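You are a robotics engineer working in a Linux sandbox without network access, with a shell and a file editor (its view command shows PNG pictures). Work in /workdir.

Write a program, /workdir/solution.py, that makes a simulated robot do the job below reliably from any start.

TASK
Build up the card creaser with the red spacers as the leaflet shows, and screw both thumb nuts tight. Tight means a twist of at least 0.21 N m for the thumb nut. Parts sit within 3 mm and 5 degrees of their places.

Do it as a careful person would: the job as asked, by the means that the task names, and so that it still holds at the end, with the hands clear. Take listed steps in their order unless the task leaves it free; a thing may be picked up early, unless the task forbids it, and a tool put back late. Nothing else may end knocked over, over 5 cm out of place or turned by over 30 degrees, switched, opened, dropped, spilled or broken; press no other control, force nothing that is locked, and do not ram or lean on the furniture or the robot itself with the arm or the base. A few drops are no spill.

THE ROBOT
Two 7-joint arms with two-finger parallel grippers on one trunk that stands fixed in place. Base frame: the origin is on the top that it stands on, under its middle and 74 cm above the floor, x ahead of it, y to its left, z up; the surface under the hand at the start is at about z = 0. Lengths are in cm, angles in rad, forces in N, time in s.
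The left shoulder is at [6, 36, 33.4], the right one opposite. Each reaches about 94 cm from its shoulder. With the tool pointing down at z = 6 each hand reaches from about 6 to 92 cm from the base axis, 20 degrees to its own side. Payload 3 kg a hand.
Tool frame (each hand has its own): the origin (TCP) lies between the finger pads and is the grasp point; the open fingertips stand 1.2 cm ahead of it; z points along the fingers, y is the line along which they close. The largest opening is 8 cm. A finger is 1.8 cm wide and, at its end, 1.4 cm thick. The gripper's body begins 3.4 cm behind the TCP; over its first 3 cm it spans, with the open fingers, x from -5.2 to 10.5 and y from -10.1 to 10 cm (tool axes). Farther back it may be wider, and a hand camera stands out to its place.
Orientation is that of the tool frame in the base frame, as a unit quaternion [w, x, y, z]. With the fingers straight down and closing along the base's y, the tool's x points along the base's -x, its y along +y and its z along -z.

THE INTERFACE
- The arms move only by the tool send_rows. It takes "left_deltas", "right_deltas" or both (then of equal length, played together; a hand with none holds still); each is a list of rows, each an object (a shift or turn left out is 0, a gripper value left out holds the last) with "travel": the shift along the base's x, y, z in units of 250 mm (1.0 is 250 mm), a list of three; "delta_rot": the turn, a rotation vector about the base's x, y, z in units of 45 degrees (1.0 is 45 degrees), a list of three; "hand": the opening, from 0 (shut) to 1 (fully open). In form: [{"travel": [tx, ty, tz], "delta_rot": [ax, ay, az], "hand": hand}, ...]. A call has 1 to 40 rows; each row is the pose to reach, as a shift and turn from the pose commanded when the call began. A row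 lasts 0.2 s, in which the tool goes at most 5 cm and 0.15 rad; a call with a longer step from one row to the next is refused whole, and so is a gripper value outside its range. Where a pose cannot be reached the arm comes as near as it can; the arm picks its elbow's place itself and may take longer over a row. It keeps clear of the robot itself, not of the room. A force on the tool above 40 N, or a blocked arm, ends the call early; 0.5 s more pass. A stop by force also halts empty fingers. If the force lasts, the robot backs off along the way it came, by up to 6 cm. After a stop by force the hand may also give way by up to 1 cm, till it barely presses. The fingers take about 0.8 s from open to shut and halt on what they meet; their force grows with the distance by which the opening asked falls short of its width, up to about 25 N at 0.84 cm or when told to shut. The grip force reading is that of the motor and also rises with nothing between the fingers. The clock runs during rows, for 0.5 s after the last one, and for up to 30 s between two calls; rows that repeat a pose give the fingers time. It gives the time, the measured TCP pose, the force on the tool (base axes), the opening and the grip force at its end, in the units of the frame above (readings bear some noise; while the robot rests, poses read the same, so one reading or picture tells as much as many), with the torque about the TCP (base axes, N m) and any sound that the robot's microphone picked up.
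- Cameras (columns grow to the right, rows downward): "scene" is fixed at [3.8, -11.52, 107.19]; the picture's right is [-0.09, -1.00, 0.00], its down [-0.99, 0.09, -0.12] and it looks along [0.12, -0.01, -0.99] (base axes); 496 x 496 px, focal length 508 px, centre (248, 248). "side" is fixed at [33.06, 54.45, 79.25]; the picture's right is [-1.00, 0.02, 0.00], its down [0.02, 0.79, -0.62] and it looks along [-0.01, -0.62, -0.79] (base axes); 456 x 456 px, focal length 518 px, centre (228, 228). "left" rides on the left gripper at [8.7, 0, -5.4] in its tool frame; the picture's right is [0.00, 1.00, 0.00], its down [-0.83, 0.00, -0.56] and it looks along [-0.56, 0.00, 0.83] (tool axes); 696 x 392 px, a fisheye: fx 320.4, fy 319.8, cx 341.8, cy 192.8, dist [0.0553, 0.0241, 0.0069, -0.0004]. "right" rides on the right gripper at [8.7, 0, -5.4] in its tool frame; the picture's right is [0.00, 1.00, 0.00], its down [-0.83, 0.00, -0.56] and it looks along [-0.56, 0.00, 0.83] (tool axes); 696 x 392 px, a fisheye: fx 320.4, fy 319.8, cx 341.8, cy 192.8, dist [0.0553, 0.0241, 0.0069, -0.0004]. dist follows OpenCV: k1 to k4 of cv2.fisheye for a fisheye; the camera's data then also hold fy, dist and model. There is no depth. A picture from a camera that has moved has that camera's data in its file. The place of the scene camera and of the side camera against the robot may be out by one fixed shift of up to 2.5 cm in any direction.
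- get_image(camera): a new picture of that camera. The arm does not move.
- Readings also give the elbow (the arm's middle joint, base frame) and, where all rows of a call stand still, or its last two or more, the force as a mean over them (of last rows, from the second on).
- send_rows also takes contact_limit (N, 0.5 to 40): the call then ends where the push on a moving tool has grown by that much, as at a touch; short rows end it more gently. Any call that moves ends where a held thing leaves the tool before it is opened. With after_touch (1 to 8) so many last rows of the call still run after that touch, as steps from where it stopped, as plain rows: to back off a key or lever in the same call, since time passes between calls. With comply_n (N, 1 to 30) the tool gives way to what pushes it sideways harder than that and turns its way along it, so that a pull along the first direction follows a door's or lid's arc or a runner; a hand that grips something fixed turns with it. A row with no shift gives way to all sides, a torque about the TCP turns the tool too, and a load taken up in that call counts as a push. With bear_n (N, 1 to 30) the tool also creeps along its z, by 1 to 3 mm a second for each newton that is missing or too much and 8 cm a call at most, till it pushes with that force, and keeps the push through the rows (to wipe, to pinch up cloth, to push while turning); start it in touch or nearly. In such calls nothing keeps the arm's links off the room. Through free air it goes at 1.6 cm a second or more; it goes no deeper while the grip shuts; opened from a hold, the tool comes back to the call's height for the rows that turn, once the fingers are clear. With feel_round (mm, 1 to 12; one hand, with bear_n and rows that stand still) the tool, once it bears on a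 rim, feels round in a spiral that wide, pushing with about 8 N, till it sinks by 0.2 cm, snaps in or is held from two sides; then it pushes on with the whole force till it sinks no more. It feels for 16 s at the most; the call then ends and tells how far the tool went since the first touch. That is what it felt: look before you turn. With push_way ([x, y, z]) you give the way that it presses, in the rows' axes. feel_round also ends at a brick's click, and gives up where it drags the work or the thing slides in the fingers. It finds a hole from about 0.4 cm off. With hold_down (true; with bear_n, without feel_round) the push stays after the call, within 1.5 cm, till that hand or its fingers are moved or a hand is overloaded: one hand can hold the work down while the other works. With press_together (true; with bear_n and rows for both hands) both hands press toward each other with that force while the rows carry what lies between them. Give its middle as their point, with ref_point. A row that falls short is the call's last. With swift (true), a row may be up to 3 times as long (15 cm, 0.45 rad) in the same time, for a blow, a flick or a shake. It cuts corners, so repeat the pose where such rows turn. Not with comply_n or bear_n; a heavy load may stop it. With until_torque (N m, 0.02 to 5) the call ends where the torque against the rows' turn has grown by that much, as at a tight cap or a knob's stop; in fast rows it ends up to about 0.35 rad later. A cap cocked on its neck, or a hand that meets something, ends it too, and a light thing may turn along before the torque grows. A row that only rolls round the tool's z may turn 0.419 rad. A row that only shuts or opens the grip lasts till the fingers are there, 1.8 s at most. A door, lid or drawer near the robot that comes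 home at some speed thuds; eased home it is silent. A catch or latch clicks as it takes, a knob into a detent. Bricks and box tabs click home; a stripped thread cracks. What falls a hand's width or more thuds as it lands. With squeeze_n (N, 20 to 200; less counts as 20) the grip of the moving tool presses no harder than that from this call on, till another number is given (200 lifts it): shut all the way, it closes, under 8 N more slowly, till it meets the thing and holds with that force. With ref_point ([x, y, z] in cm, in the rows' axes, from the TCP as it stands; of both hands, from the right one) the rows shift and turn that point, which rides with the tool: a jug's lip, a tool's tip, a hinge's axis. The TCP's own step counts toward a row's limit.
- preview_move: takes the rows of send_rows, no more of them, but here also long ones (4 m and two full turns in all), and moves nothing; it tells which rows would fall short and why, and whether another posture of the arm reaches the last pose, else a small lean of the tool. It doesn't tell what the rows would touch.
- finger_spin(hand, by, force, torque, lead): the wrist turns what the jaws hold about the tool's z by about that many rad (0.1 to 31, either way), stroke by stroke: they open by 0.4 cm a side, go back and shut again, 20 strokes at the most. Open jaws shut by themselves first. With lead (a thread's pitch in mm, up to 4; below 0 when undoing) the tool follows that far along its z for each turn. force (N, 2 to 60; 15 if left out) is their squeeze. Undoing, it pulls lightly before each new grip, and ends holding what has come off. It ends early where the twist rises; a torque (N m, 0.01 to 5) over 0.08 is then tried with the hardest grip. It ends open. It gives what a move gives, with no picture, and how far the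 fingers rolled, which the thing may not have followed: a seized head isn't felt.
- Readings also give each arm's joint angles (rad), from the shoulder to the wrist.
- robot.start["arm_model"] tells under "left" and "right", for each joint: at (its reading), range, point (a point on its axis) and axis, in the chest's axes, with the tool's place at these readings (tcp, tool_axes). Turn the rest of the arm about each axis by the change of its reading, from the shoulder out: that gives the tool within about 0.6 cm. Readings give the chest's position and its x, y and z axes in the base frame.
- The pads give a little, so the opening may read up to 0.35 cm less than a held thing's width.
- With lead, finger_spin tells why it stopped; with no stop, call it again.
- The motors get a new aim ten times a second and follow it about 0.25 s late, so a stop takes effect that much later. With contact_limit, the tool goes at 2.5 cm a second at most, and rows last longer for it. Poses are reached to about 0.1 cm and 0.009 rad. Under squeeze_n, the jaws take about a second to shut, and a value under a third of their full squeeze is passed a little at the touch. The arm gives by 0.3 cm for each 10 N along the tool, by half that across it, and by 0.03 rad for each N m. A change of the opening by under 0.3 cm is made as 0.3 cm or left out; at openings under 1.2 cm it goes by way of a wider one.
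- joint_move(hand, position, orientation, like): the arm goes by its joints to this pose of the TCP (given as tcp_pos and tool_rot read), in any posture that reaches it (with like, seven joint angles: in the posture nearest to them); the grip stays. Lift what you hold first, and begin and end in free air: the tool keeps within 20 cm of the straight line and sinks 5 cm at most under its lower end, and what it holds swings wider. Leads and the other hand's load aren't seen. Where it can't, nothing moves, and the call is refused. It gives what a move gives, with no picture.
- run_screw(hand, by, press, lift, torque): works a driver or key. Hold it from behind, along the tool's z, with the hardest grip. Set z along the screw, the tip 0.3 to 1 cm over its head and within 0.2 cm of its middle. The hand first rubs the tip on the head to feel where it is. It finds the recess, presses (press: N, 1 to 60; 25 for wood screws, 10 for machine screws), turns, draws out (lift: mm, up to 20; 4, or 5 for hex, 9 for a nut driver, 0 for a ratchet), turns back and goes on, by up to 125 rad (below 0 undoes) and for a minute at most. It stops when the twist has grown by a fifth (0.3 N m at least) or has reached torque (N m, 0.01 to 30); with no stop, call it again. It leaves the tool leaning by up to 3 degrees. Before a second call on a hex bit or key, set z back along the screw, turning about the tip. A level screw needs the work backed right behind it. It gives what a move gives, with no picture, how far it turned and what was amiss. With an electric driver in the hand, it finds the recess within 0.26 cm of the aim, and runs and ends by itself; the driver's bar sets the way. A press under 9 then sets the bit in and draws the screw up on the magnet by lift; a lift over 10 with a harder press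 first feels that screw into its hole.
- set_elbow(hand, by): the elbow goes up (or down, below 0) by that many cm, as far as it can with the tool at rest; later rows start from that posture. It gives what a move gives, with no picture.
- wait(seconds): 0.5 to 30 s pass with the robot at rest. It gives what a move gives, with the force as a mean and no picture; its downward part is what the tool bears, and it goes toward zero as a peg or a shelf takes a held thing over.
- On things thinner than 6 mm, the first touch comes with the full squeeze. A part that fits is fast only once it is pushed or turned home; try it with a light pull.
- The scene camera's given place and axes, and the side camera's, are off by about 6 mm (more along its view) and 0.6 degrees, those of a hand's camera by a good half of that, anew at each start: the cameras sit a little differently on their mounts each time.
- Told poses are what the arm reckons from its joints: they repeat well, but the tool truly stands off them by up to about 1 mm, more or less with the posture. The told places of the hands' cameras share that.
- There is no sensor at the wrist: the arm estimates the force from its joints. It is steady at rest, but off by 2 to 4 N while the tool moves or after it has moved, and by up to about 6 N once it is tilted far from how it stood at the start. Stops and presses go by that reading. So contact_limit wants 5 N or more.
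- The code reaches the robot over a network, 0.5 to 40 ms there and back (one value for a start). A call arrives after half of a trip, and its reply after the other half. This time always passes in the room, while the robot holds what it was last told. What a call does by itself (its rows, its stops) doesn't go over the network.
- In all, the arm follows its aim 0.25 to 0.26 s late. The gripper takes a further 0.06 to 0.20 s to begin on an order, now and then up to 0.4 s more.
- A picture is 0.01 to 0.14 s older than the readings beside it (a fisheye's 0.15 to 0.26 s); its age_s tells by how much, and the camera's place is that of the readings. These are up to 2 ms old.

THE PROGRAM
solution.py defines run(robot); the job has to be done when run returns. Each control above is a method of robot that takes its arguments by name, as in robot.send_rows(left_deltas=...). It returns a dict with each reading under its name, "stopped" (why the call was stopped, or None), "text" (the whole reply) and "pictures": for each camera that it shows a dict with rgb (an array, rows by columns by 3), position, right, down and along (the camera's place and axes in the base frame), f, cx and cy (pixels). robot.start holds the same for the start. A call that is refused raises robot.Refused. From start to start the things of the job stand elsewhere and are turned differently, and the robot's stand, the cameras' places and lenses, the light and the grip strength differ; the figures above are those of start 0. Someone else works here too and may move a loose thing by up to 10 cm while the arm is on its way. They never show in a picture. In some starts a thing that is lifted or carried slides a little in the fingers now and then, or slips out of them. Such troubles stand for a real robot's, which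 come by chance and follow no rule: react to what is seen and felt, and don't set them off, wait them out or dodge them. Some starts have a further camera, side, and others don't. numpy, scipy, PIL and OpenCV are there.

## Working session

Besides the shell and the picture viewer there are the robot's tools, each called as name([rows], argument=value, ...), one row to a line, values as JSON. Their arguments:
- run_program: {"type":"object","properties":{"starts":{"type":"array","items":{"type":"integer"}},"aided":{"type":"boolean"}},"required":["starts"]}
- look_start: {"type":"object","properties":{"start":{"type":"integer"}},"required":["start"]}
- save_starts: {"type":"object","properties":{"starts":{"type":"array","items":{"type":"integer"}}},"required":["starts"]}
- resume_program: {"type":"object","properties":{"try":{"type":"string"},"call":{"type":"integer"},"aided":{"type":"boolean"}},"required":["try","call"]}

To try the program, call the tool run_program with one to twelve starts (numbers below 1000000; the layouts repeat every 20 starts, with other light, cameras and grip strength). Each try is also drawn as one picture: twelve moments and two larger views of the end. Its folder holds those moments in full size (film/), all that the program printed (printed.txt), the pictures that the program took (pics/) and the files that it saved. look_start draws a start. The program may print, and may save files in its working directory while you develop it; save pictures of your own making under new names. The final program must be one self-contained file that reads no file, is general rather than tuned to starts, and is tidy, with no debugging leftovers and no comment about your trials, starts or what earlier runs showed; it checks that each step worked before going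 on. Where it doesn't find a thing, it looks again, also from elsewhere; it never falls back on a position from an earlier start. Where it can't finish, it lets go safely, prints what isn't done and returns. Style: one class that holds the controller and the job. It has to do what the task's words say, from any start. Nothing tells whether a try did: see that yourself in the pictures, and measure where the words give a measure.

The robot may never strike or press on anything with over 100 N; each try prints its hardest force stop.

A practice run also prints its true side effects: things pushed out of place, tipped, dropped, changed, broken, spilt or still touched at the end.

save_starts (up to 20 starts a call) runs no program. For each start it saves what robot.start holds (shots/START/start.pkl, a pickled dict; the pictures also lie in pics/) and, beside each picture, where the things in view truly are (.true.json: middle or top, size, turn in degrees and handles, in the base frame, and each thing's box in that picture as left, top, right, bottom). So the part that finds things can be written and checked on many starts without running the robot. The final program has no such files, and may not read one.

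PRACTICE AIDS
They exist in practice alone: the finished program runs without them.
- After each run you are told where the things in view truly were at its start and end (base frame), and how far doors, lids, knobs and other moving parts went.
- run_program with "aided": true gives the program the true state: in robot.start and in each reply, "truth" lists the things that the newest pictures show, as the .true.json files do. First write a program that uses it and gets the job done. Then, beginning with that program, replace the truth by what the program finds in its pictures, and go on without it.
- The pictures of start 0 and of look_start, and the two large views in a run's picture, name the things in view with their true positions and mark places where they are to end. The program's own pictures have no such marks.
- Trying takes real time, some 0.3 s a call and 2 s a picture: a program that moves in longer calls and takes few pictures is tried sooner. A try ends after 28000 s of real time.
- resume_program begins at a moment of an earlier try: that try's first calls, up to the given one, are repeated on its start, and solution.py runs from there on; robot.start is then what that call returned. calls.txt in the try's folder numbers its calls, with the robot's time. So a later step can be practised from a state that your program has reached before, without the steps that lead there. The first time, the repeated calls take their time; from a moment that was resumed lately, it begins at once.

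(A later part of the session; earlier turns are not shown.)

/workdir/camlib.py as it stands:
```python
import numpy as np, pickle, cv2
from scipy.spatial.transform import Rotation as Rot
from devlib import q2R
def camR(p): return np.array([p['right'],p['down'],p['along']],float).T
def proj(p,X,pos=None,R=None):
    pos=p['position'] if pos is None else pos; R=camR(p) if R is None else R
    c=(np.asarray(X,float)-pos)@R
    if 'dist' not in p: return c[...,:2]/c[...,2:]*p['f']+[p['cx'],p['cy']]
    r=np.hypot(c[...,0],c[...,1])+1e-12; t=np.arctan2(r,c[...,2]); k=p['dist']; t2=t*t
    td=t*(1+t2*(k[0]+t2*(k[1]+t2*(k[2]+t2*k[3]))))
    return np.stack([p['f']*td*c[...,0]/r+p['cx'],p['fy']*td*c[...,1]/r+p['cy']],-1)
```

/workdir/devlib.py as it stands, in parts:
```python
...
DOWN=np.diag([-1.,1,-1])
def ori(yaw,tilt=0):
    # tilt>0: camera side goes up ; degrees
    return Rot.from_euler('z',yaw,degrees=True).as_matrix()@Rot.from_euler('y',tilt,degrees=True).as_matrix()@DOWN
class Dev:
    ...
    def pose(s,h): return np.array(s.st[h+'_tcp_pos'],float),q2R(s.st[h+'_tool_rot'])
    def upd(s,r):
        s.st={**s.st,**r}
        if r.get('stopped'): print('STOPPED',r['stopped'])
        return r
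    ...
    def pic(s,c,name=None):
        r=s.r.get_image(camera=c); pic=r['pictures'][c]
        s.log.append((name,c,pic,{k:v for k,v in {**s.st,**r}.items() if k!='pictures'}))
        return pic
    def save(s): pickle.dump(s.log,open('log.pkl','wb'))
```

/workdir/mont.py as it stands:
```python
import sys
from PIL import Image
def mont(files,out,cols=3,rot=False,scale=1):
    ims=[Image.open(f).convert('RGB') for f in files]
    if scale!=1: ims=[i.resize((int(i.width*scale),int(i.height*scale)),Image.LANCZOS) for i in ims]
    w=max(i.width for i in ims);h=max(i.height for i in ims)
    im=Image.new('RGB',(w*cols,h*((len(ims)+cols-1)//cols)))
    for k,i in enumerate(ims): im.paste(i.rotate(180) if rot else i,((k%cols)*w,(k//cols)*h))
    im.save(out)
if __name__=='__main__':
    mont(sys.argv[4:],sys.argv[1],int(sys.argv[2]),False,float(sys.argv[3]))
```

View /workdir/v/a.png

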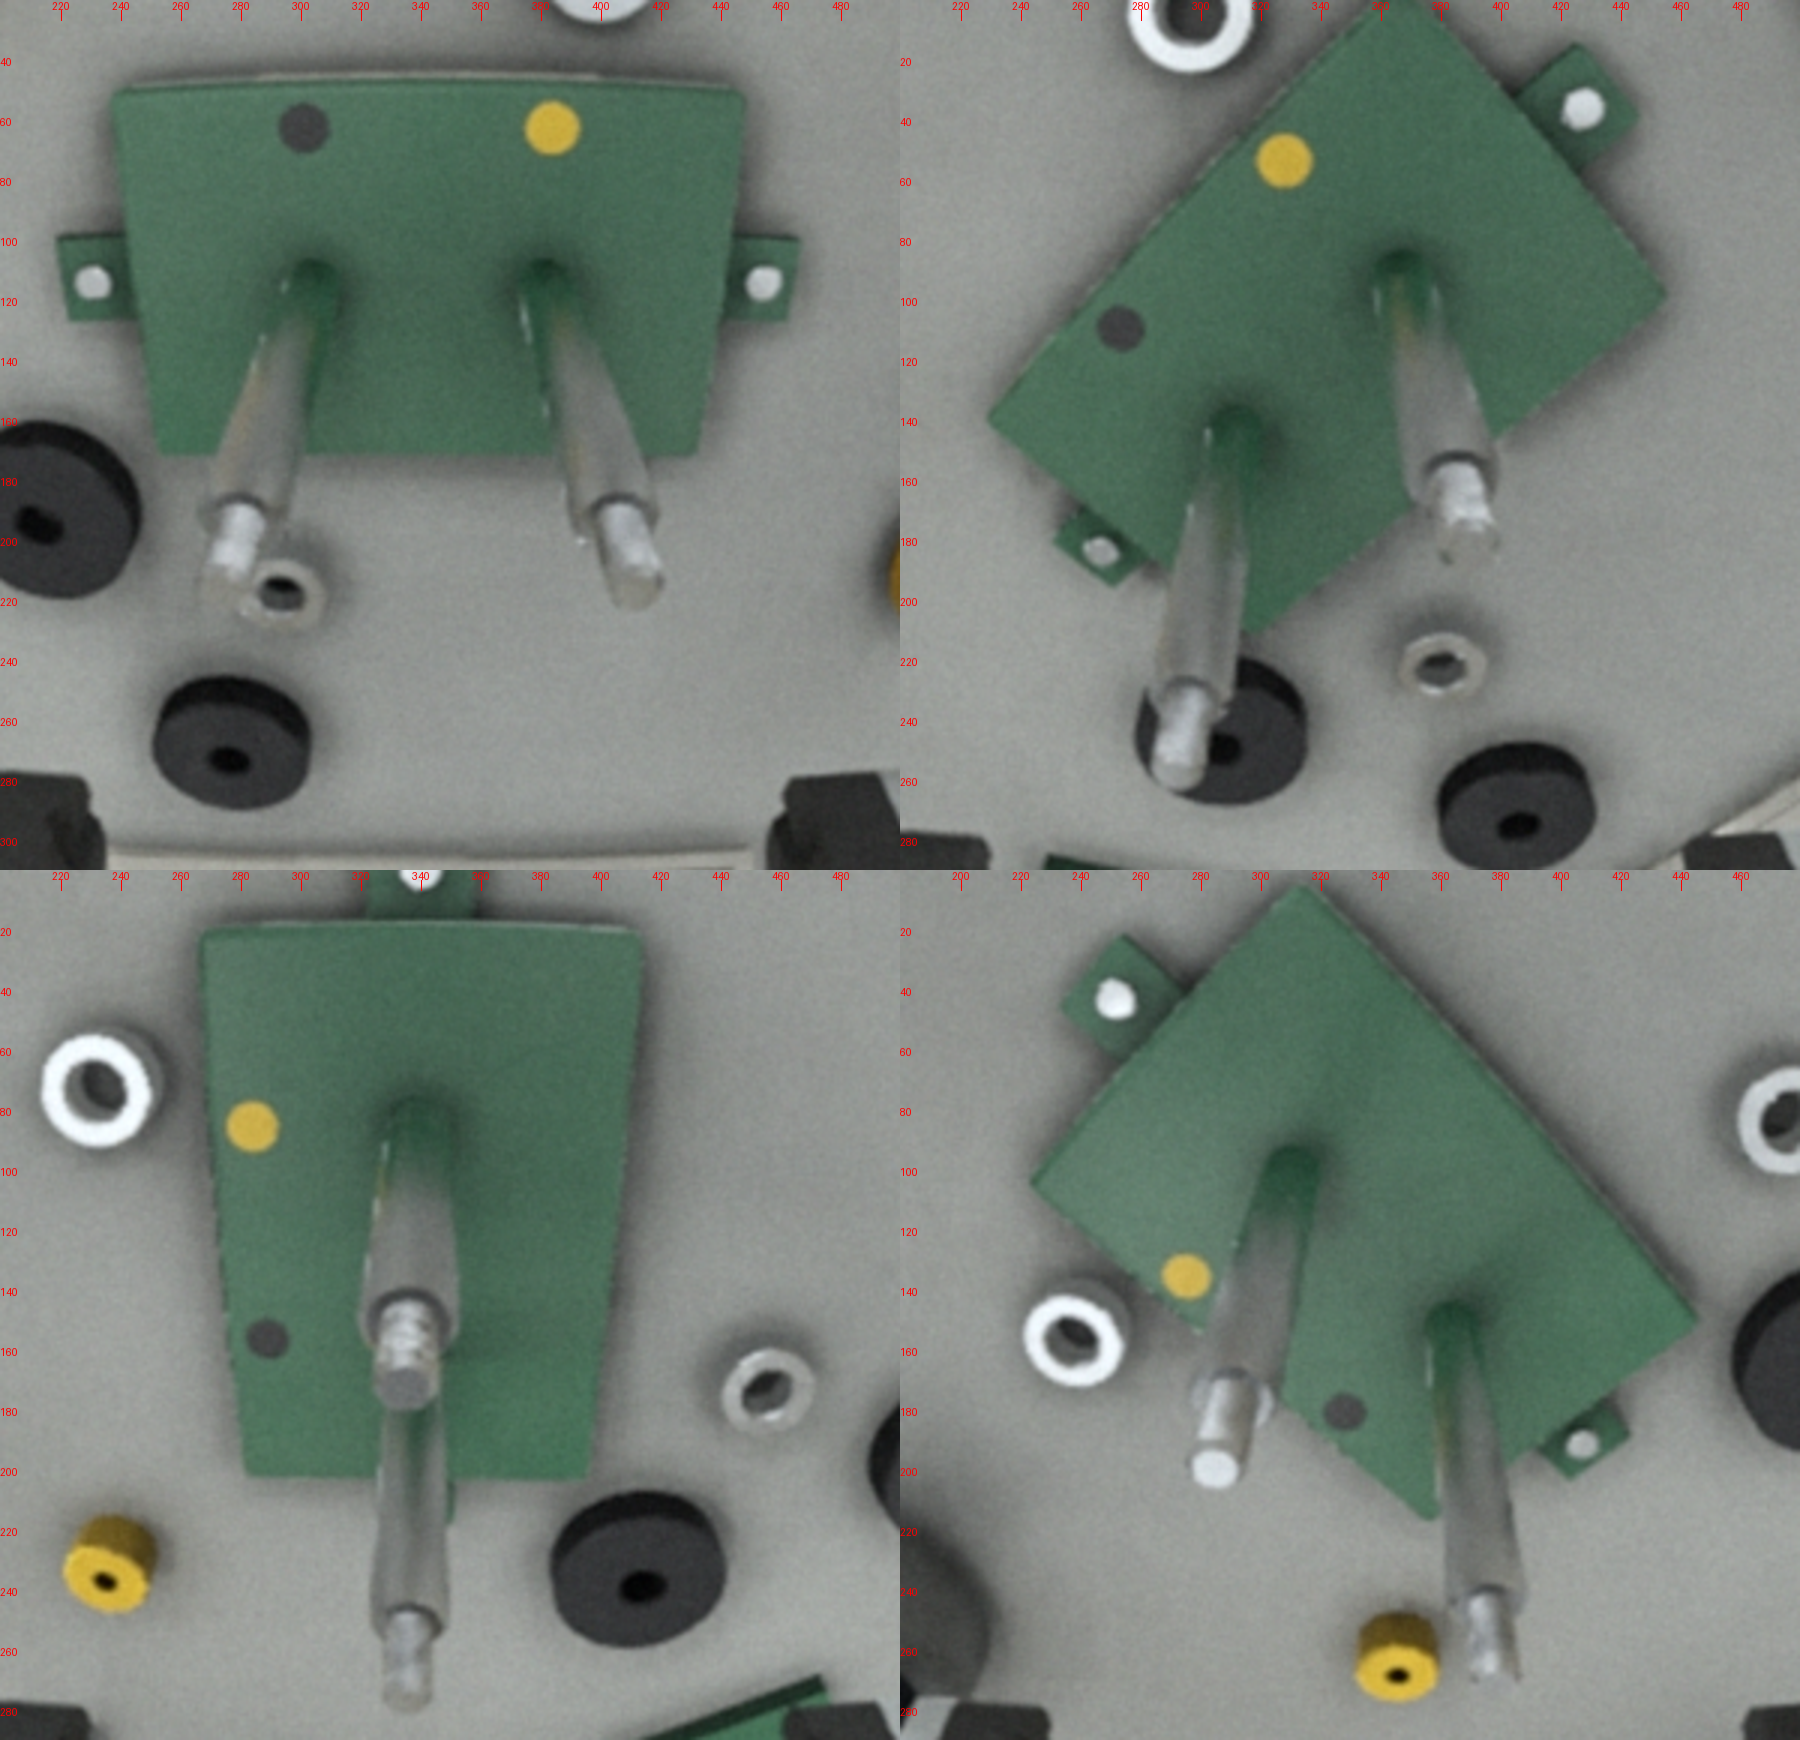

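```bash
cd /workdir; cat > tri.py <<'E'
from camlib import *
from scipy.optimize import least_squares
L=pickle.load(open('runs/004_start0/log.pkl','rb'))
V=[L[i][2] for i in (4,5,6,7)]
off=[(200,20,0,0),(200,0,900,0),(200,0,0,870),(180,0,900,870)]
P={'ydot':[(552,128),(1284,160),(253,1126),(1186,1276)],
'kdot':[(304,128),(1121,329),(268,1338),(1345,1412)],
'sL':[(764,284),(1583,108),None,(1116,999)],
'sR':[(93,283),(1101,550),None,(1583,1444)],
'cNL':[(745,92),None,(200,932),(1030,1183)],
'cNR':[(112,91),(986,418),(246,1476),(1432,1522)],
'cFL':[(698,455),(1667,293),(642,932),(1303,882)],
'cFR':[(158,455),None,(590,1481),(1698,1321)],
'tipL':[(636,586),(1469,540),(406,1385),(1214,1468)],
'tipR':[(226,585),(1178,767),(407,1692),(1497,1665)],
'shL':[(614,520),(1458,480),(409,1323),(1232,1400)],
'shR':[(244,518),(1190,703),(409,1626),(1487,1608)],
'col':[(284,595),(1441,665),(768,1390),None],
'col2':[None,(1190,18),(96,1090),(1075,1340)],
'nut':[None,None,(106,1581),(1398,1675)],
'rol':[(40,525),(1218,746),(643,1586),None],
}
names=list(P)
obs=[(n,v,np.array([(p[0]-off[v][2]+.5)/3-.5+off[v][0],(p[1]-off[v][3]+.5)/3-.5+off[v][1]])) for n in names for v,p in enumerate(P[n]) if p]
def f(x):
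    X=dict(zip(names,x[6:].reshape(-1,3)));r=[]
    for n,v,uv in obs:
        R=camR(V[v]); r+=list(proj(V[v],X[n],V[v]['position']+R@x[:3],R@Rot.from_rotvec(x[3:6]).as_matrix())-uv)
    r+=[(X['col'][2]-1.2)*20,(X['col2'][2]-1.2)*20,(X['nut'][2]-1.8)*20,(X['rol'][2]-1.6)*20]
    return np.r_[r,x[:3]/.4,x[3:6]/.007]
s=least_squares(f,np.r_[np.zeros(6),np.tile([24,-3,2],len(names))])
print(s.x[:6],np.std(s.fun))
for n,X in zip(names,s.x[6:].reshape(-1,3)): print(n,X.round(2))
E
python3 tri.py; python3 -c "
import pickle
L=pickle.load(open('/workdir/runs/004_start0/log.pkl','rb'))
print(L[4][3].keys()); print(L[4][3]['text']); print({k:v for k,v in L[4][2].items() if k!='rgb'})"
```

```text
[-0.20001487 -0.01084058  0.14288848 -0.00062492  0.00273119  0.00099673] 0.9226910766337103
ydot [19.68 -0.22  1.22]
kdot [19.61 -5.78  1.39]
sL [23.62  5.54  0.43]
sR [ 23.3  -11.42   0.95]
cNL [18.68  4.28  0.73]
cNR [ 18.54 -10.19   1.27]
cFL [28.47  4.2   0.88]
cFR [ 28.13 -10.31   1.42]
tipL [23.45 -0.24 13.15]
tipR [23.42 -5.81 13.08]
shL [23.48 -0.24 11.5 ]
shR [23.37 -5.8  11.65]
col [33.02 -7.37  1.2 ]
col2 [16.07  0.78  1.2 ]
nut [ 13.68 -13.81   1.81]
rol [ 30.26 -14.19   1.59]
dict_keys(['stopped', 'text', 't', 'left_tcp_pos', 'left_tool_rot', 'left_force', 'left_torque', 'left_opening', 'left_grip_force', 'left_joint angles', 'left_elbow', 'right_tcp_pos', 'right_tool_rot', 'right_force', 'right_torque', 'right_opening', 'right_grip_force', 'right_joint angles', 'right_elbow', 'chest position', 'chest axes', 'arm_model', "left joints allow a turn about the tool's z of", 'taken'])
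taken
{'position': array([15.4 , -2.88, 23.36]), 'right': array([ 0.0037,  1.    , -0.004 ]), 'down': array([ 0.8299, -0.0009,  0.5578]), 'along': array([ 0.5578, -0.0054, -0.8299]), 'f': 320.4, 'cx': 341.8, 'cy': 192.8, 'fy': 319.8, 'dist': array([ 0.0553,  0.0241,  0.0069, -0.0004]), 'model': 'fisheye', 'age_s': 0.224}
```

```bash
cd /workdir; cat >> devlib.py <<'E'
SH={'left':np.array([6,36.]),'right':np.array([6,-36.])}; SG={'left':1,'right':-1}
def wrap(a): return (a+180)%360-180
def polar(h,p): d=np.array(p[:2])-SH[h]; return np.hypot(*d),np.degrees(np.arctan2(d[1],d[0]))
def yawtilt(R):
    yaw=np.degrees(np.arctan2(-R[0,1],R[1,1])); M=Rot.from_euler('z',-yaw,degrees=True).as_matrix()@R@DOWN
    return yaw,np.degrees(np.arctan2(M[0,2],M[0,0]))
def state(h,p,yaw,tilt):
    r,az=polar(h,p); return np.array([r,az,p[2],wrap(SG[h]*(yaw-az)+45)-45,tilt])
def unstate(h,s):
    return np.r_[SH[h]+s[0]*np.array([np.cos(np.radians(s[1])),np.sin(np.radians(s[1]))]),s[2]],ori(s[1]+SG[h]*s[3],s[4])
def path(h,a,b,step=4.0,ang=0.13):
    n=1
    while True:
        P=[unstate(h,a+(b-a)*i/n) for i in range(n+1)]
        if all(np.linalg.norm(P[i+1][0]-P[i][0])<step and np.linalg.norm(Rot.from_matrix(P[i+1][1]@P[i][1].T).as_rotvec())<ang for i in range(n)): return P[1:]
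        n+=1
def rows(p0,R0,P):
    return [{'travel':list((p-p0)/25),'delta_rot':list(Rot.from_matrix(R@R0.T).as_rotvec()/(np.pi/4))} for p,R in P]
def go(d,h,p,yaw,tilt=0):
    p0,R0=d.pose(h); P=path(h,state(h,p0,*yawtilt(R0)),state(h,p,yaw,tilt))
    while P:
        c,P=P[:22],P[22:]
        if not P: c=c+[c[-1]]*2
        p0,R0=d.pose(h); r=d.upd(d.r.send_rows(**{h+'_deltas':rows(p0,R0,c)}))
    e=np.linalg.norm(d.pose(h)[0]-p)
    if e>0.4: print('SHORT',h,p,yaw,d.pose(h)[0],[l for l in r['text'].split('\n') if 'reach' in l])
    return r
def shot(d,h,name):
    d.upd(d.r.wait(seconds=0.5)); return d.pic(h,name)
E
cat > solution.py <<'E'
import sys; sys.path.insert(0,'/workdir')
from devlib import *
def run(robot):
    d=Dev(robot)
    for h in SH:
        p=d.pose(h)[0]; go(d,h,[p[0],p[1],38],0)
    for h in SH: go(d,h,[38,SG[h]*46,40],0)
    for h in SH:
        s=SG[h]
        for p,yaw,t in [((44,s*38,32),0,15),((42,s*14,32),0,15),((32,s*12,32),0,15),((30,s*8,32),s*-180,0),((24,s*4,32),s*-90,15),((20,-s*6,32),-s*90,15)]:
            go(d,h,p,yaw,t); shot(d,h,'survey')
        for p,yaw,t in [((24,-3,24),-90*s,0),((24,-3,18),-90*s,0),((24,-3,18),-135*s,0),((24,-3,18),-180*s,0),((24,-3,18),-225*s,0),((24,-3,18),-45*s,0),((24,-3,18),0,0),((24,-3,18),35*s,0),((30,-3,24),0,20),((24,-3+s*10,17),-90*s,-15)]:
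            go(d,h,p,yaw,t); shot(d,h,'base')
        go(d,h,[30,s*10,30],0)
        go(d,h,[38,SG[h]*46,40],0)
        print(h,d.st[h+'_joint angles'])
    d.pic('scene','scene')
    d.save()
E
```

```text
(no output)
```

run_program(starts=[0,3])

```text
start 0: the program ran to its end; ended at 139 s after 109 calls; force stops 0; side effects: none; picture: runs/005_start0/film.png
truly, at the start (base frame, cm): steel collar middle [15.7, 0.8, 0.6], turned 99.0 degrees; creasing wheel middle [17.5, 22.4, 0.8], turned 59.0 degrees; long spacer middle [38.2, 26.4, 2.4], turned -80.0 degrees; creasing wheel middle [32.6, 14.7, 0.8], turned -110.0 degrees; steel collar middle [33.4, -7.4, 0.6], turned 88.0 degrees; steel collar middle [25.2, 13.5, 0.6], turned 100.0 degrees; rubber roller middle [40.4, -9.9, 0.8], turned -103.0 degrees; long spacer middle [29.6, -45.7, 2.4], turned 34.0 degrees; rubber roller middle [30.6, -14.4, 0.8], turned 89.0 degrees; steel collar middle [9.5, -24.1, 0.6], turned -140.0 degrees; shaft bridge middle [35.4, -23.8, 0.5], turned 29.0 degrees; thumb nut middle [13.7, -14.2, 0.9], turned -8.0 degrees; thumb nut middle [33.0, -36.5, 0.9], turned -2.0 degrees; creaser leaflet middle [57.3, -10.5, 13.3], turned -90.0 degrees; short spacer middle [25.0, -35.0, 1.6], turned -90.0 degrees
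truly, at the end (base frame, cm): steel collar middle [15.7, 0.8, 0.6], turned 99.0 degrees; creasing wheel middle [17.5, 22.4, 0.8], turned 59.0 degrees; long spacer middle [38.2, 26.4, 2.4], turned -80.0 degrees; creasing wheel middle [32.6, 14.7, 0.8], turned -110.0 degrees; steel collar middle [33.4, -7.4, 0.6], turned 88.0 degrees; steel collar middle [25.2, 13.5, 0.6], turned 100.0 degrees; rubber roller middle [40.4, -9.9, 0.8], turned -103.0 degrees; long spacer middle [29.6, -45.7, 2.4], turned 34.0 degrees; rubber roller middle [30.6, -14.4, 0.8], turned 89.0 degrees; steel collar middle [9.5, -24.1, 0.6], turned -140.0 degrees; shaft bridge middle [35.4, -23.8, 0.5], turned 29.0 degrees; thumb nut middle [13.7, -14.2, 0.9], turned -8.0 degrees; thumb nut middle [33.0, -36.5, 0.9], turned -2.0 degrees; short spacer middle [25.0, -35.0, 1.6], turned -90.0 degrees; short spacer middle [25.0, 29.0, 1.6], turned -90.0 degrees
left [0.059, -0.75, -0.288, 2.545, -0.204, 1.328, -0.105]
right [-1.124, -0.909, 0.616, 2.519, 0.478, 1.447, -0.782]

start 3: the program ran to its end; ended at 140 s after 109 calls; force stops 0; side effects: none; picture: runs/005_start3/film.png
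truly, at the start (base frame, cm): steel collar middle [41.3, 19.4, 0.6], turned -127.0 degrees; creasing wheel middle [27.6, 32.1, 0.8], turned 101.0 degrees; long spacer middle [36.1, 33.4, 2.4], turned -144.0 degrees; creasing wheel middle [7.7, 13.4, 0.8], turned 117.0 degrees; steel collar middle [30.7, 15.4, 0.6], turned 135.0 degrees; steel collar middle [12.9, 6.1, 0.6], turned -104.0 degrees; rubber roller middle [41.7, -9.9, 0.8], turned -161.0 degrees; long spacer middle [31.6, -24.6, 2.4], turned -59.0 degrees; rubber roller middle [42.8, -22.6, 0.8], turned -51.0 degrees; steel collar middle [32.1, -11.8, 0.6], turned 39.0 degrees; shaft bridge middle [42.1, 1.6, 0.5], turned -63.0 degrees; thumb nut middle [28.6, -1.9, 0.9], turned -93.0 degrees; thumb nut middle [31.5, 23.9, 0.9], turned 13.0 degrees; creaser leaflet middle [58.8, 12.8, 13.3], turned -92.0 degrees; short spacer middle [25.0, 39.0, 1.6], turned -90.0 degrees
truly, at the end (base frame, cm): steel collar middle [41.3, 19.4, 0.6], turned -127.0 degrees; creasing wheel middle [27.6, 32.1, 0.8], turned 101.0 degrees; long spacer middle [36.1, 33.4, 2.4], turned -144.0 degrees; creasing wheel middle [7.7, 13.4, 0.8], turned 117.0 degrees; steel collar middle [30.7, 15.4, 0.6], turned 135.0 degrees; steel collar middle [12.9, 6.1, 0.6], turned -104.0 degrees; rubber roller middle [41.7, -9.9, 0.8], turned -161.0 degrees; long spacer middle [31.6, -24.6, 2.4], turned -59.0 degrees; rubber roller middle [42.8, -22.6, 0.8], turned -51.0 degrees; steel collar middle [32.1, -11.8, 0.6], turned 39.0 degrees; shaft bridge middle [42.1, 1.6, 0.5], turned -63.0 degrees; thumb nut middle [28.6, -1.9, 0.9], turned -93.0 degrees; thumb nut middle [31.5, 23.9, 0.9], turned 13.0 degrees; short spacer middle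 [25.0, 39.0, 1.6], turned -90.0 degrees
left [-0.033, -0.733, -0.215, 2.545, -0.15, 1.325, -0.155]
right [-1.122, -0.909, 0.613, 2.519, 0.475, 1.452, -0.782]
```

```bash
cd /workdir; cat >> mont.py <<'E'
def montlog(run,out,sel,cols=3,scale=1):
    import pickle,numpy as np
    L=pickle.load(open(f'runs/{run}/log.pkl','rb'))
    ims=[Image.fromarray(L[i][2]['rgb']) for i in sel]
    ims=[i.resize((int(i.width*scale),int(i.height*scale)),Image.LANCZOS) for i in ims]
    w=max(i.width for i in ims);h=max(i.height for i in ims)
    im=Image.new('RGB',(w*cols,h*((len(ims)+cols-1)//cols)))
    for k,i in enumerate(ims): im.paste(i,((k%cols)*w,(k//cols)*h))
    im.save(out)
E
python3 -c "
from mont import *
montlog('005_start3','v/a.png',[0,1,2,3,4,5,16,17,18,19,20,21],3,0.9)
import pickle
L=pickle.load(open('runs/005_start0/log.pkl','rb'))
for n,c,p,s in L[:-1]: print(n,c,s[c+'_tcp_pos'],s[c+'_tool_rot'],s[c+'_joint angles'],s[c+'_force'])
"
```

```text
survey left [43.94, 37.97, 31.98] [-0.131, -0.003, 0.991, 0.0] [0.204, -0.346, -0.234, 2.419, -0.082, 1.323, 0.03] [-1.4, -0.1, -0.6]
survey left [41.98, 14.05, 32.02] [-0.131, 0.002, 0.991, 0.0] [0.426, -0.23, 0.066, 2.321, 0.143, 1.285, 0.429] [1.2, 1.7, -1.0]
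survey left [32.06, 11.96, 32.04] [-0.131, 0.002, 0.991, 0.0] [0.532, -0.461, 0.12, 2.536, 0.216, 1.285, 0.548] [-0.3, 0.9, 0.2]
survey left [30.01, 7.93, 31.98] [-0.002, 1.0, 0.002, -0.003] [1.147, -0.559, -0.267, 2.628, -0.159, 1.066, -2.142] [0.1, 1.4, -0.2]
survey left [24.0, 4.06, 32.1] [-0.09, 0.703, 0.699, 0.093] [0.878, -0.412, 0.22, 2.484, -0.044, 1.288, -0.489] [1.2, 0.1, -2.2]
survey left [20.0, -6.01, 31.98] [-0.095, 0.7, 0.702, 0.092] [0.922, -0.159, 0.344, 2.234, -0.024, 1.311, -0.304] [1.0, 1.8, -2.3]
base left [24.06, -2.97, 24.03] [-0.002, 0.707, 0.708, 0.003] [0.883, -0.223, 0.257, 2.571, 0.073, 0.794, -0.485] [-0.8, -1.2, -0.2]
base left [23.98, -3.06, 17.98] [0.002, 0.707, 0.708, -0.003] [0.873, -0.089, 0.272, 2.625, 0.051, 0.597, -0.468] [0.5, -1.0, -0.5]
base left [23.97, -2.98, 17.96] [0.0, 0.924, 0.382, 0.002] [0.908, -0.087, 0.237, 2.623, 0.03, 0.604, -1.239] [-0.8, 0.6, -1.7]
base left [24.03, -3.0, 18.01] [-0.001, 1.0, 0.002, -0.002] [0.941, -0.086, 0.199, 2.62, 0.033, 0.611, -2.026] [-1.4, -0.9, -2.7]
base left [24.03, -3.0, 17.98] [0.003, 0.923, -0.384, -0.001] [0.977, -0.087, 0.164, 2.623, 0.035, 0.602, -2.819] [0.4, 1.4, -1.1]
base left [23.98, -3.05, 17.99] [0.002, 0.385, 0.923, 0.0] [0.771, -0.091, 0.375, 2.621, 0.054, 0.602, 0.309] [0.6, 0.2, -1.4]
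base left [23.99, -2.99, 17.96] [-0.001, 0.002, 1.0, 0.0] [0.717, -0.093, 0.429, 2.621, 0.072, 0.606, 1.084] [0.4, -0.8, -1.5]
base left [23.96, -2.98, 18.05] [0.0, -0.303, 0.953, 0.0] [0.672, -0.098, 0.476, 2.621, 0.079, 0.609, 1.696] [0.7, 0.9, -1.2]
base left [30.06, -2.95, 24.02] [-0.175, 0.0, 0.985, -0.003] [0.754, -0.03, 0.168, 2.334, 0.325, 1.075, 0.731] [-0.8, -0.3, -2.2]
base left [24.0, 6.98, 16.96] [0.095, 0.7, 0.702, -0.091] [1.162, -0.367, -0.154, 3.033, 0.314, 0.257, -0.85] [0.9, -0.9, -0.9]
survey right [43.99, -38.0, 32.0] [-0.131, 0.0, 0.991, 0.0] [-0.18, -0.337, 0.124, 2.419, 0.024, 1.319, -0.077] [-1.7, -1.1, -1.0]
survey right [42.01, -14.01, 32.01] [-0.131, 0.0, 0.991, 0.0] [0.059, -0.248, 0.414, 2.316, 0.22, 1.3, 0.363] [0.0, -2.6, -0.2]
survey right [32.03, -12.01, 32.0] [-0.13, 0.0, 0.992, 0.0] [0.148, -0.517, 0.471, 2.527, 0.37, 1.333, 0.407] [0.5, -1.0, -1.9]
survey right [29.97, -7.99, 32.01] [0.0, 1.0, 0.001, -0.001] [0.845, -0.545, 0.017, 2.637, 0.012, 1.052, -2.29] [1.6, -1.3, 0.2]
survey right [24.02, -4.03, 31.99] [0.092, 0.702, -0.7, 0.093] [0.532, -0.468, 0.538, 2.482, 0.093, 1.292, -0.614] [-1.1, -0.5, -1.7]
survey right [19.96, 6.01, 32.04] [-0.094, -0.7, 0.702, -0.093] [0.539, -0.201, 0.707, 2.236, 0.044, 1.311, -0.363] [-0.4, -0.7, -3.2]
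base right [24.02, -3.02, 23.97] [0.0, 0.707, -0.707, 0.0] [0.59, -0.438, 0.504, 2.731, 0.283, 0.82, -0.714] [-0.2, 1.4, -1.2]
base right [23.96, -2.96, 17.97] [0.0, 0.707, -0.707, 0.0] [0.562, -0.271, 0.557, 2.784, 0.251, 0.604, -0.677] [-1.5, 0.5, -0.7]
base right [24.01, -3.02, 17.99] [-0.001, 0.923, -0.385, 0.0] [0.682, -0.257, 0.422, 2.787, 0.187, 0.597, -1.414] [-0.4, 0.5, -1.2]
base right [24.0, -2.99, 17.98] [-0.001, 1.0, 0.001, 0.001] [0.799, -0.246, 0.297, 2.789, 0.129, 0.588, -2.162] [-2.3, -0.3, -1.9]
base right [24.01, -3.01, 18.03] [0.002, 0.924, 0.383, 0.002] [0.906, -0.241, 0.18, 2.791, 0.068, 0.59, -2.906] [-1.3, 0.5, -2.6]
base right [23.97, -2.97, 17.96] [0.003, -0.383, 0.924, -0.003] [0.435, -0.295, 0.698, 2.78, 0.318, 0.613, 0.061] [-0.6, -0.1, 0.4]
base right [23.97, -2.98, 17.99] [-0.001, 0.0, 1.0, 0.003] [0.291, -0.339, 0.853, 2.775, 0.44, 0.637, 0.756] [-1.5, -1.8, -0.5]
base right [24.08, -3.05, 17.96] [-0.001, 0.299, 0.954, -0.002] [0.187, -0.375, 0.965, 2.765, 0.511, 0.668, 1.311] [-1.5, 0.8, -1.2]
base right [29.97, -3.0, 24.04] [-0.172, 0.001, 0.985, 0.003] [0.201, -0.201, 0.634, 2.475, 0.415, 1.11, 0.572] [-2.2, -1.6, 0.0]
base right [24.2, -12.69, 17.14] [0.087, -0.689, 0.714, 0.085] [-0.148, -1.415, 1.333, 3.032, 1.566, 1.449, -1.607] [-1.1, 0.9, -1.5]
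```

View /workdir/v/a.png

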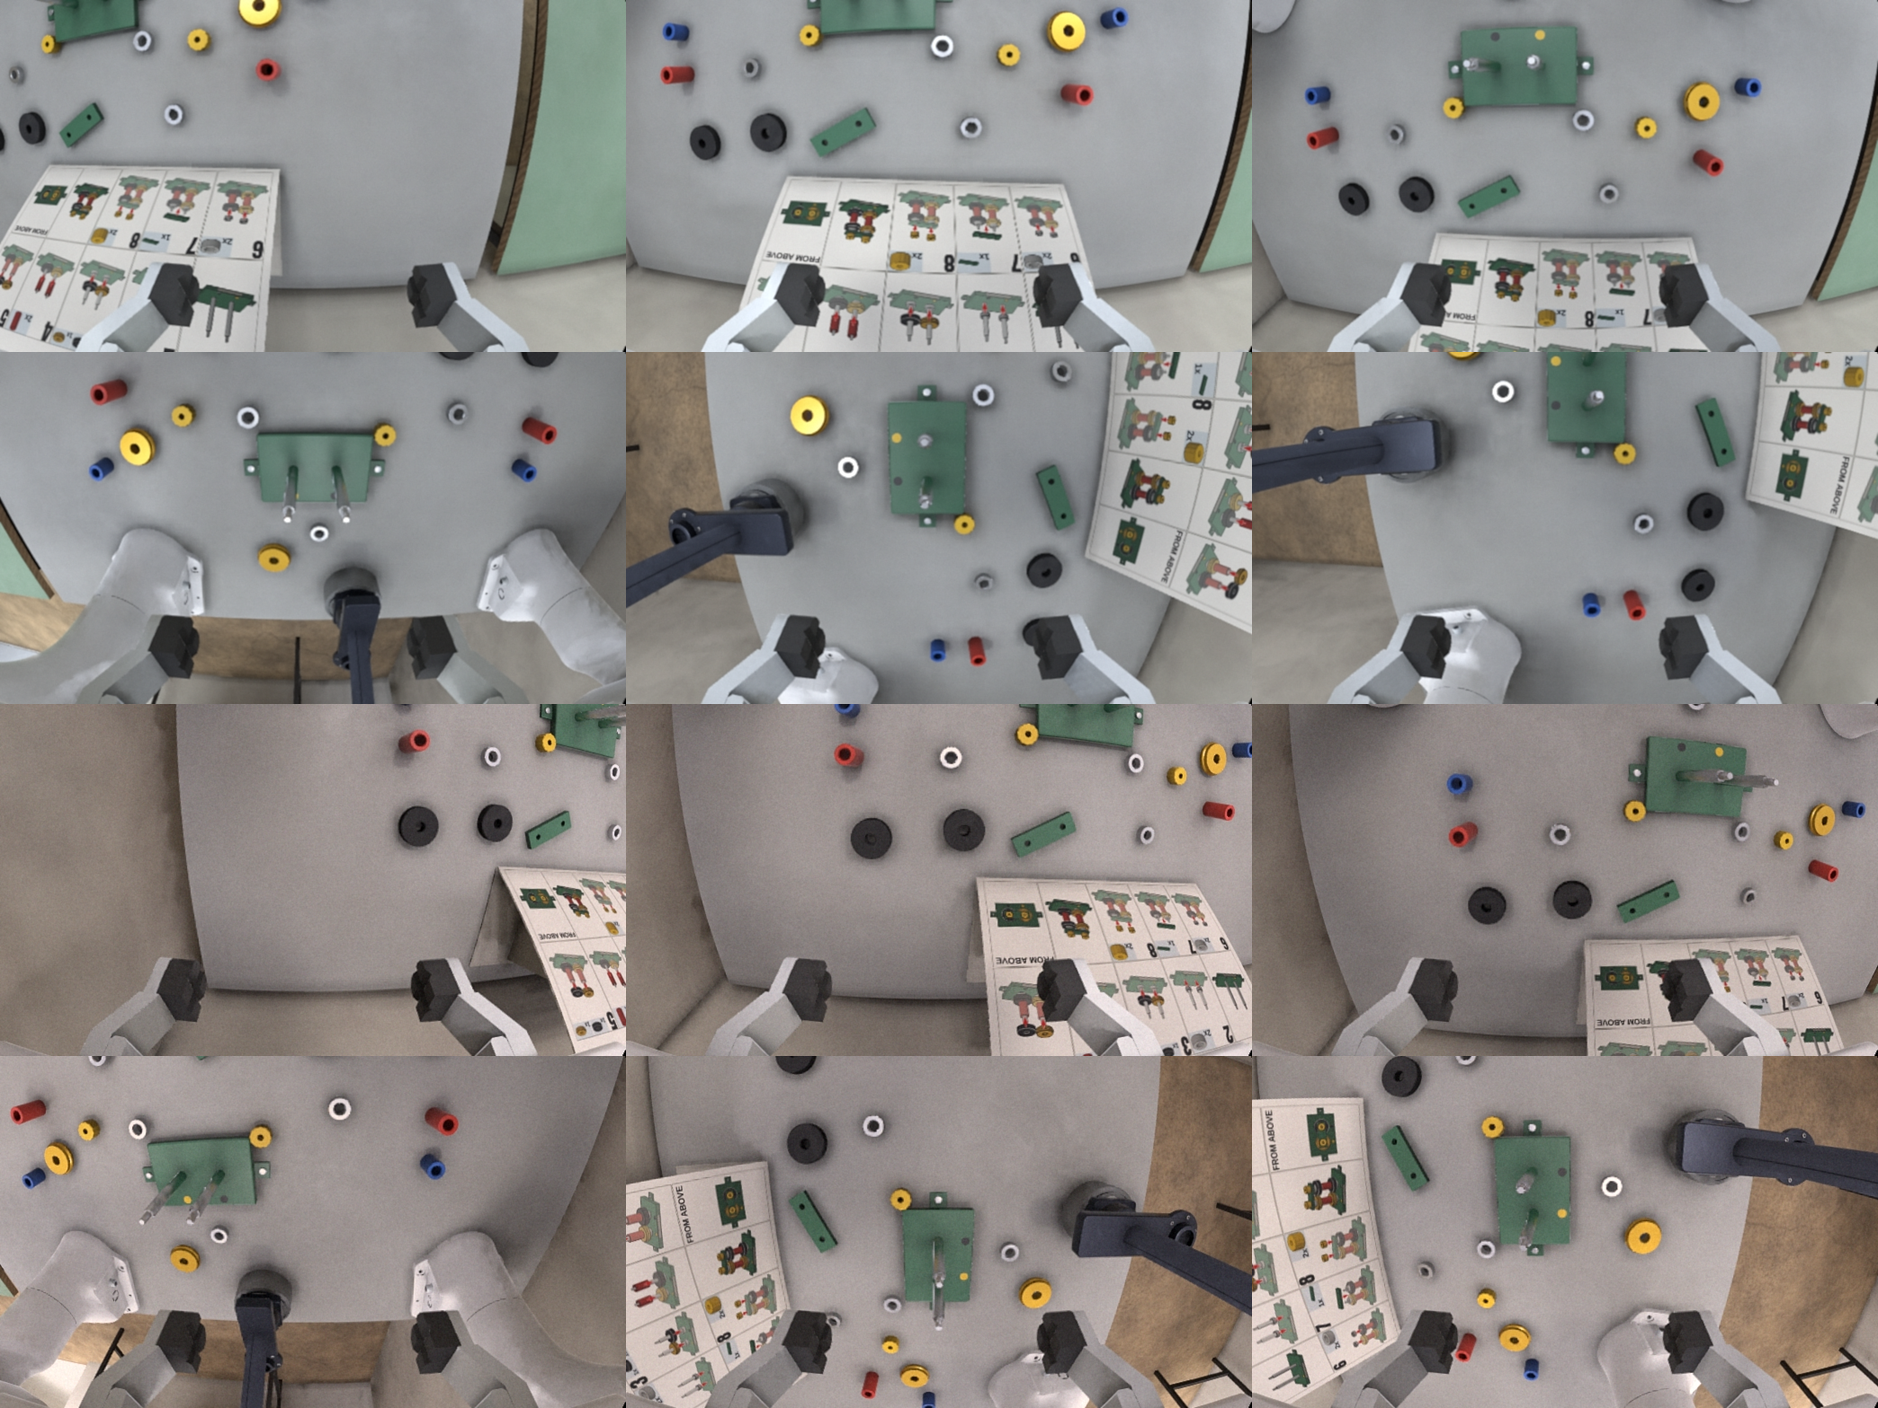

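```bash
cd /workdir; cat > vis.py <<'E'
import numpy as np, cv2, pickle
from types import SimpleNamespace as NS
from scipy.spatial.transform import Rotation as Rot
from scipy.optimize import least_squares
def view(pic,mount=np.zeros(6)):
    v=NS(pic=pic,rgb=pic['rgb'].astype(np.float32),pos0=np.array(pic['position'],float),R0=Rot.from_matrix(np.array([pic['right'],pic['down'],pic['along']],float).T).as_matrix())
    remount(v,mount); return v
def remount(v,m):
    v.pos=v.pos0+v.R0@m[:3]; v.R=v.R0@Rot.from_rotvec(m[3:6]).as_matrix()
def proj(v,X):
    p=v.pic; c=(np.asarray(X,float)-v.pos)@v.R
    if 'dist' not in p: return c[...,:2]/c[...,2:]*p['f']+[p['cx'],p['cy']]
    r=np.hypot(c[...,0],c[...,1])+1e-12; t=np.arctan2(r,c[...,2]); k=p['dist']; t2=t*t
    s=t*(1+t2*(k[0]+t2*(k[1]+t2*(k[2]+t2*k[3]))))/r
    return np.stack([p['f']*s*c[...,0]+p['cx'],p['fy']*s*c[...,1]+p['cy']],-1)
def rays(v,uv):
    p=v.pic; uv=np.asarray(uv,float); a=(uv[...,0]-p['cx'])/p['f']; b=(uv[...,1]-p['cy'])/p.get('fy',p['f'])
    if 'dist' not in p: return np.stack([a,b,np.ones_like(a)],-1)@v.R.T
    td=np.hypot(a,b)+1e-12; t=td.copy(); k=p['dist']
    for _ in range(12): t2=t*t; t=td/(1+t2*(k[0]+t2*(k[1]+t2*(k[2]+t2*k[3]))))
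    return np.stack([np.sin(t)*a/td,np.sin(t)*b/td,np.cos(t)],-1)@v.R.T
def onplane(v,uv,z):
    d=rays(v,uv); return v.pos+d*((z-v.pos[2])/d[...,2:])
def sample(img,uv):
    return cv2.remap(img,uv[...,0].astype(np.float32),uv[...,1].astype(np.float32),cv2.INTER_LINEAR,borderMode=cv2.BORDER_REPLICATE)
def edges(v,img,X,T,w,pol=None):
    "X points, T tangents; returns found uv, normals, strength"
    uv=proj(v,X); t=proj(v,X+0.01*T)-uv; t/=np.linalg.norm(t,axis=1,keepdims=True)+1e-12
    n=np.stack([-t[:,1],t[:,0]],1)
    s=np.arange(-w-2,w+2.01,0.5)
    P=sum(sample(img,uv[:,None]+n[:,None]*s[None,:,None]+t[:,None]*k) for k in(-1,0,1))/3
    D=P[:,4:]-P[:,:-4]; s=s[2:-2]
    D=(np.linalg.norm(D,axis=2) if D.ndim==3 else np.abs(D)) if pol is None else D*np.reshape(pol,(-1,1))
    i=np.argmax(D[:,2:-2],1)+2; k=np.arange(len(X))
    a,b,c=D[k,i-2],D[k,i],D[k,i+2]
    off=s[i]+np.clip(0.5*(a-c)/np.minimum(a-2*b+c,-1e-6),-.5,.5)
    h,wd=img.shape[:2]
    ok=(uv[:,0]>w+3)&(uv[:,0]<wd-w-4)&(uv[:,1]>w+3)&(uv[:,1]<h-w-4)&(b>=a)&(b>=c)
    return uv+n*off[:,None],n,np.where(ok,b,0)
def circle(c,r,n=24):
    a=np.arange(n)*2*np.pi/n
    return np.array(c)+r*np.stack([np.cos(a),np.sin(a),0*a],1),np.stack([-np.sin(a),np.cos(a),0*a],1)
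def Rz(a): c,s=np.cos(a),np.sin(a); return np.array([[c,-s,0],[s,c,0],[0,0,1]])
E
cat > fitplate.py <<'E'
from vis import *
import sys
def model(d):
    a,b,z,dx,dy,dr,sy,sz,sr,dx2,dy2=d
    X=[];T=[];K=[]
    u=np.linspace(-.9,.9,16)[:,None]
    for k,(c,t) in enumerate([((b,0,z),(0,a,0)),((0,a,z),(-b,0,0)),((-b,0,z),(0,-a,0)),((0,-a,z),(b,0,0))]):
        X.append(np.array(c)+u*np.array(t));T.append(np.tile(np.array(t)/np.linalg.norm(t),(16,1)));K+=[k]*16
    for k,(c,r) in enumerate([((dx,dy,z),dr),((dx2,-dy2,z),dr),((0,sy,sz),sr),((0,-sy,sz),sr)]):
        x,t=circle(c,r,16);X.append(x);T.append(-t);K+=[4+k]*16
    return np.vstack(X),np.vstack(T),np.array(K)
runs=[('005_start0',(23.4,-3,0)),('005_start3',(23,8,0))]
V=[]
for ri,(run,_) in enumerate(runs):
    for n,c,p,s in pickle.load(open(f'runs/{run}/log.pkl','rb')):
        if n=='base':
            v=view(p); v.ri=ri; v.m=ri*2+(c=='right'); v.f=cv2.GaussianBlur(v.rgb[...,1]-v.rgb[...,0],(0,0),0.7); V.append(v)
# rough base place from green mask
def rough(v):
    g=np.stack(np.meshgrid(np.arange(10,40,.2),np.arange(-20,20,.2),indexing='ij'),-1); X=np.dstack([g,np.full(g.shape[:2],1.2)])
    m=(sample(v.f,proj(v,X))>18).astype(np.uint8); m=cv2.morphologyEx(cv2.morphologyEx(m,cv2.MORPH_CLOSE,np.ones((13,13))),cv2.MORPH_OPEN,np.ones((21,21)))
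    r=cv2.minAreaRect(g[m>0].astype(np.float32)); print(r); return r[0]
B=[list(rough(V[8]))+[0],list(rough(V[28]))+[0]]
d0=np.array([7.25,4.9,1.2,-3.8,2.8,.6,8.5,.7,.4,-3.8,2.8])
x=np.r_[d0,np.ravel(B),np.zeros(24)]
def place(x,v):
    X,T,K=model(x[:11]); b=x[11+3*v.ri:14+3*v.ri]; R=Rz(b[2]); remount(v,x[17+6*v.m:23+6*v.m])
    return X@R.T+[b[0],b[1],0],T@R.T,K
for w in(14,9,5,3,2,2):
    O=[]
    for v in V:
        X,T,K=place(x,v); uv,n,st=edges(v,v.f,X,T,w,pol=1)
        out=np.cross(T,[0,0,1]); far=np.einsum('ij,ij->i',out,v.pos-X)<0
        ok=(st>7)&(far|(K>3)); O.append((uv,n,ok))
    def f(x):
        r=[np.einsum('ij,ij->i',proj(v,place(x,v)[0])-uv,n)[ok] for v,(uv,n,ok) in zip(V,O)]
        return np.concatenate(r+[(x[17:].reshape(-1,6)/[.4,.4,.4,.007,.007,.007]).ravel()*.3,(x[:11]-d0)*(30 if w>6 else .1)])
    s=least_squares(f,x,loss='cauchy',f_scale=max(.3,w/6),x_scale='jac',max_nfev=12); x=s.x
    print(w,len(s.fun),np.median(np.abs(s.fun)).round(3),x[:11].round(3),x[11:17].round(3))
print(x[17:].reshape(-1,6).round(4))
for v,(uv,n,ok) in zip(V,O):
    r=np.einsum('ij,ij->i',proj(v,place(x,v)[0])-uv,n)[ok]; print(v.m,ok.sum(),np.median(abs(r)).round(2),end=' | ')
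pickle.dump(x,open('x.pkl','wb'))
E
python3 fitplate.py
```

```text
((23.599998474121094, -2.8999996185302734), (14.600000381469727, 9.600000381469727), 90.0)
((23.799999237060547, 6.899999141693115), (14.999998092651367, 9.999998092651367), 90.0)
14 1606 4.464 [ 7.263  4.727  1.26  -3.867  2.881  0.157  8.812  0.87   0.361 -4.105
  2.794] [ 2.3523e+01 -2.9230e+00  5.0000e-03  2.3913e+01  6.3750e+00  3.2000e-02]
9 1206 1.35 [ 7.569  4.764  1.217 -3.901  2.819  0.245  8.638  0.488  0.44  -3.997
  2.816] [ 2.3519e+01 -2.9350e+00 -1.2000e-02  2.4184e+01  6.3120e+00  1.7000e-02]
5 1000 0.727 [ 7.597  4.824  1.243 -3.878  2.794  0.336  8.668  0.341  0.449 -3.93
  2.829] [ 2.3508e+01 -2.9260e+00 -1.7000e-02  2.4100e+01  6.3510e+00  3.0000e-02]
3 883 0.524 [ 7.515  4.754  1.306 -3.832  2.772  0.362  8.634  0.38   0.44  -3.878
  2.818] [ 2.3480e+01 -2.9120e+00 -1.6000e-02  2.4041e+01  6.3120e+00  3.8000e-02]
2 807 0.425 [ 7.506  4.732  1.295 -3.812  2.761  0.373  8.605  0.38   0.438 -3.857
  2.811] [ 2.3482e+01 -2.9280e+00 -1.2000e-02  2.4019e+01  6.2830e+00  4.1000e-02]
2 805 0.418 [ 7.496  4.731  1.283 -3.82   2.764  0.374  8.589  0.369  0.436 -3.857
  2.802] [23.494 -2.947 -0.    24.035  6.265  0.04 ]
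[[-1.903e-01  9.297e-01  7.077e-01  1.200e-02  6.800e-03  5.200e-03]
 [-4.732e-01 -5.489e-01  5.506e-01  1.000e-03  6.600e-03  1.000e-04]
 [ 3.714e-01 -3.550e-01  5.773e-01 -7.000e-04 -1.080e-02  2.100e-02]
 [-4.630e-02 -1.486e-01  4.742e-01  1.100e-03  2.800e-03 -8.000e-03]]
0 7 0.31 | 0 7 0.26 | 0 15 0.73 | 0 17 0.98 | 0 21 0.37 | 0 30 0.53 | 0 24 1.12 | 0 26 0.35 | 0 33 1.29 | 0 8 0.55 | 1 14 0.82 | 1 18 0.39 | 1 17 0.82 | 1 28 0.61 | 1 10 0.57 | 1 15 0.56 | 1 23 0.56 | 1 20 0.9 | 1 25 0.33 | 1 17 0.87 | 2 12 0.27 | 2 10 0.31 | 2 16 0.38 | 2 20 0.22 | 2 28 0.42 | 2 13 0.36 | 2 19 0.43 | 2 20 0.27 | 2 21 0.2 | 2 17 1.23 | 3 23 0.18 | 3 21 0.21 | 3 22 0.29 | 3 22 0.41 | 3 17 0.32 | 3 29 0.39 | 3 24 0.34 | 3 16 0.24 | 3 22 0.39 | 3 23 0.19 | 
```

```bash
cd /workdir; sed -i 's/pol=1/pol=-1/' fitplate.py; python3 fitplate.py
```

```text
((23.599998474121094, -2.8999996185302734), (14.600000381469727, 9.600000381469727), 90.0)
((23.799999237060547, 6.899999141693115), (14.999998092651367, 9.999998092651367), 90.0)
14 3164 0.387 [ 7.38   4.891  1.302 -3.886  2.857  0.547  8.638  0.663  0.471 -3.88
  2.81 ] [ 2.3484e+01 -2.9780e+00 -3.0000e-03  2.3585e+01  6.9110e+00 -0.0000e+00]
9 3393 0.308 [ 7.381  4.892  1.319 -3.885  2.855  0.587  8.646  0.669  0.496 -3.882
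  2.819] [ 2.3485e+01 -2.9760e+00 -3.0000e-03  2.3589e+01  6.9130e+00  0.0000e+00]
5 3356 0.303 [ 7.393  4.9    1.324 -3.892  2.863  0.589  8.661  0.675  0.495 -3.888
  2.823] [ 2.3485e+01 -2.9750e+00 -3.0000e-03  2.3586e+01  6.9280e+00  0.0000e+00]
3 3341 0.297 [ 7.397  4.903  1.32  -3.894  2.866  0.588  8.665  0.675  0.495 -3.89
  2.823] [ 2.3484e+01 -2.9750e+00 -3.0000e-03  2.3584e+01  6.9330e+00  1.0000e-03]
2 3323 0.292 [ 7.402  4.907  1.316 -3.897  2.868  0.588  8.668  0.674  0.495 -3.891
  2.822] [ 2.3484e+01 -2.9750e+00 -2.0000e-03  2.3582e+01  6.9370e+00  1.0000e-03]
2 3323 0.292 [ 7.402  4.907  1.315 -3.897  2.868  0.588  8.669  0.674  0.495 -3.892
  2.822] [ 2.3484e+01 -2.9750e+00 -2.0000e-03  2.3581e+01  6.9370e+00  1.0000e-03]
[[-1.138e-01 -1.360e-02 -2.646e-01 -9.000e-04  1.000e-04  3.000e-04]
 [ 3.385e-01 -8.490e-02  4.632e-01 -9.500e-03 -9.000e-04 -1.000e-04]
 [ 2.726e-01 -3.455e-01  3.718e-01 -1.800e-03 -9.000e-04  3.000e-04]
 [-2.660e-02 -1.678e-01  2.493e-01 -1.500e-03  1.900e-03 -4.900e-03]]
0 77 0.32 | 0 76 0.36 | 0 90 0.35 | 0 81 0.34 | 0 74 0.47 | 0 89 0.35 | 0 91 0.29 | 0 86 0.36 | 0 110 0.24 | 0 92 0.29 | 1 76 0.28 | 1 76 0.25 | 1 99 0.37 | 1 89 0.26 | 1 100 0.36 | 1 95 0.34 | 1 100 0.33 | 1 98 0.42 | 1 122 0.23 | 1 92 0.35 | 2 49 0.27 | 2 47 0.25 | 2 55 0.18 | 2 79 0.32 | 2 62 0.29 | 2 42 0.13 | 2 77 0.33 | 2 75 0.28 | 2 89 0.22 | 2 68 0.29 | 3 94 0.3 | 3 93 0.2 | 3 79 0.29 | 3 88 0.31 | 3 64 0.24 | 3 86 0.41 | 3 86 0.34 | 3 56 0.29 | 3 92 0.23 | 3 94 0.25 | 
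```

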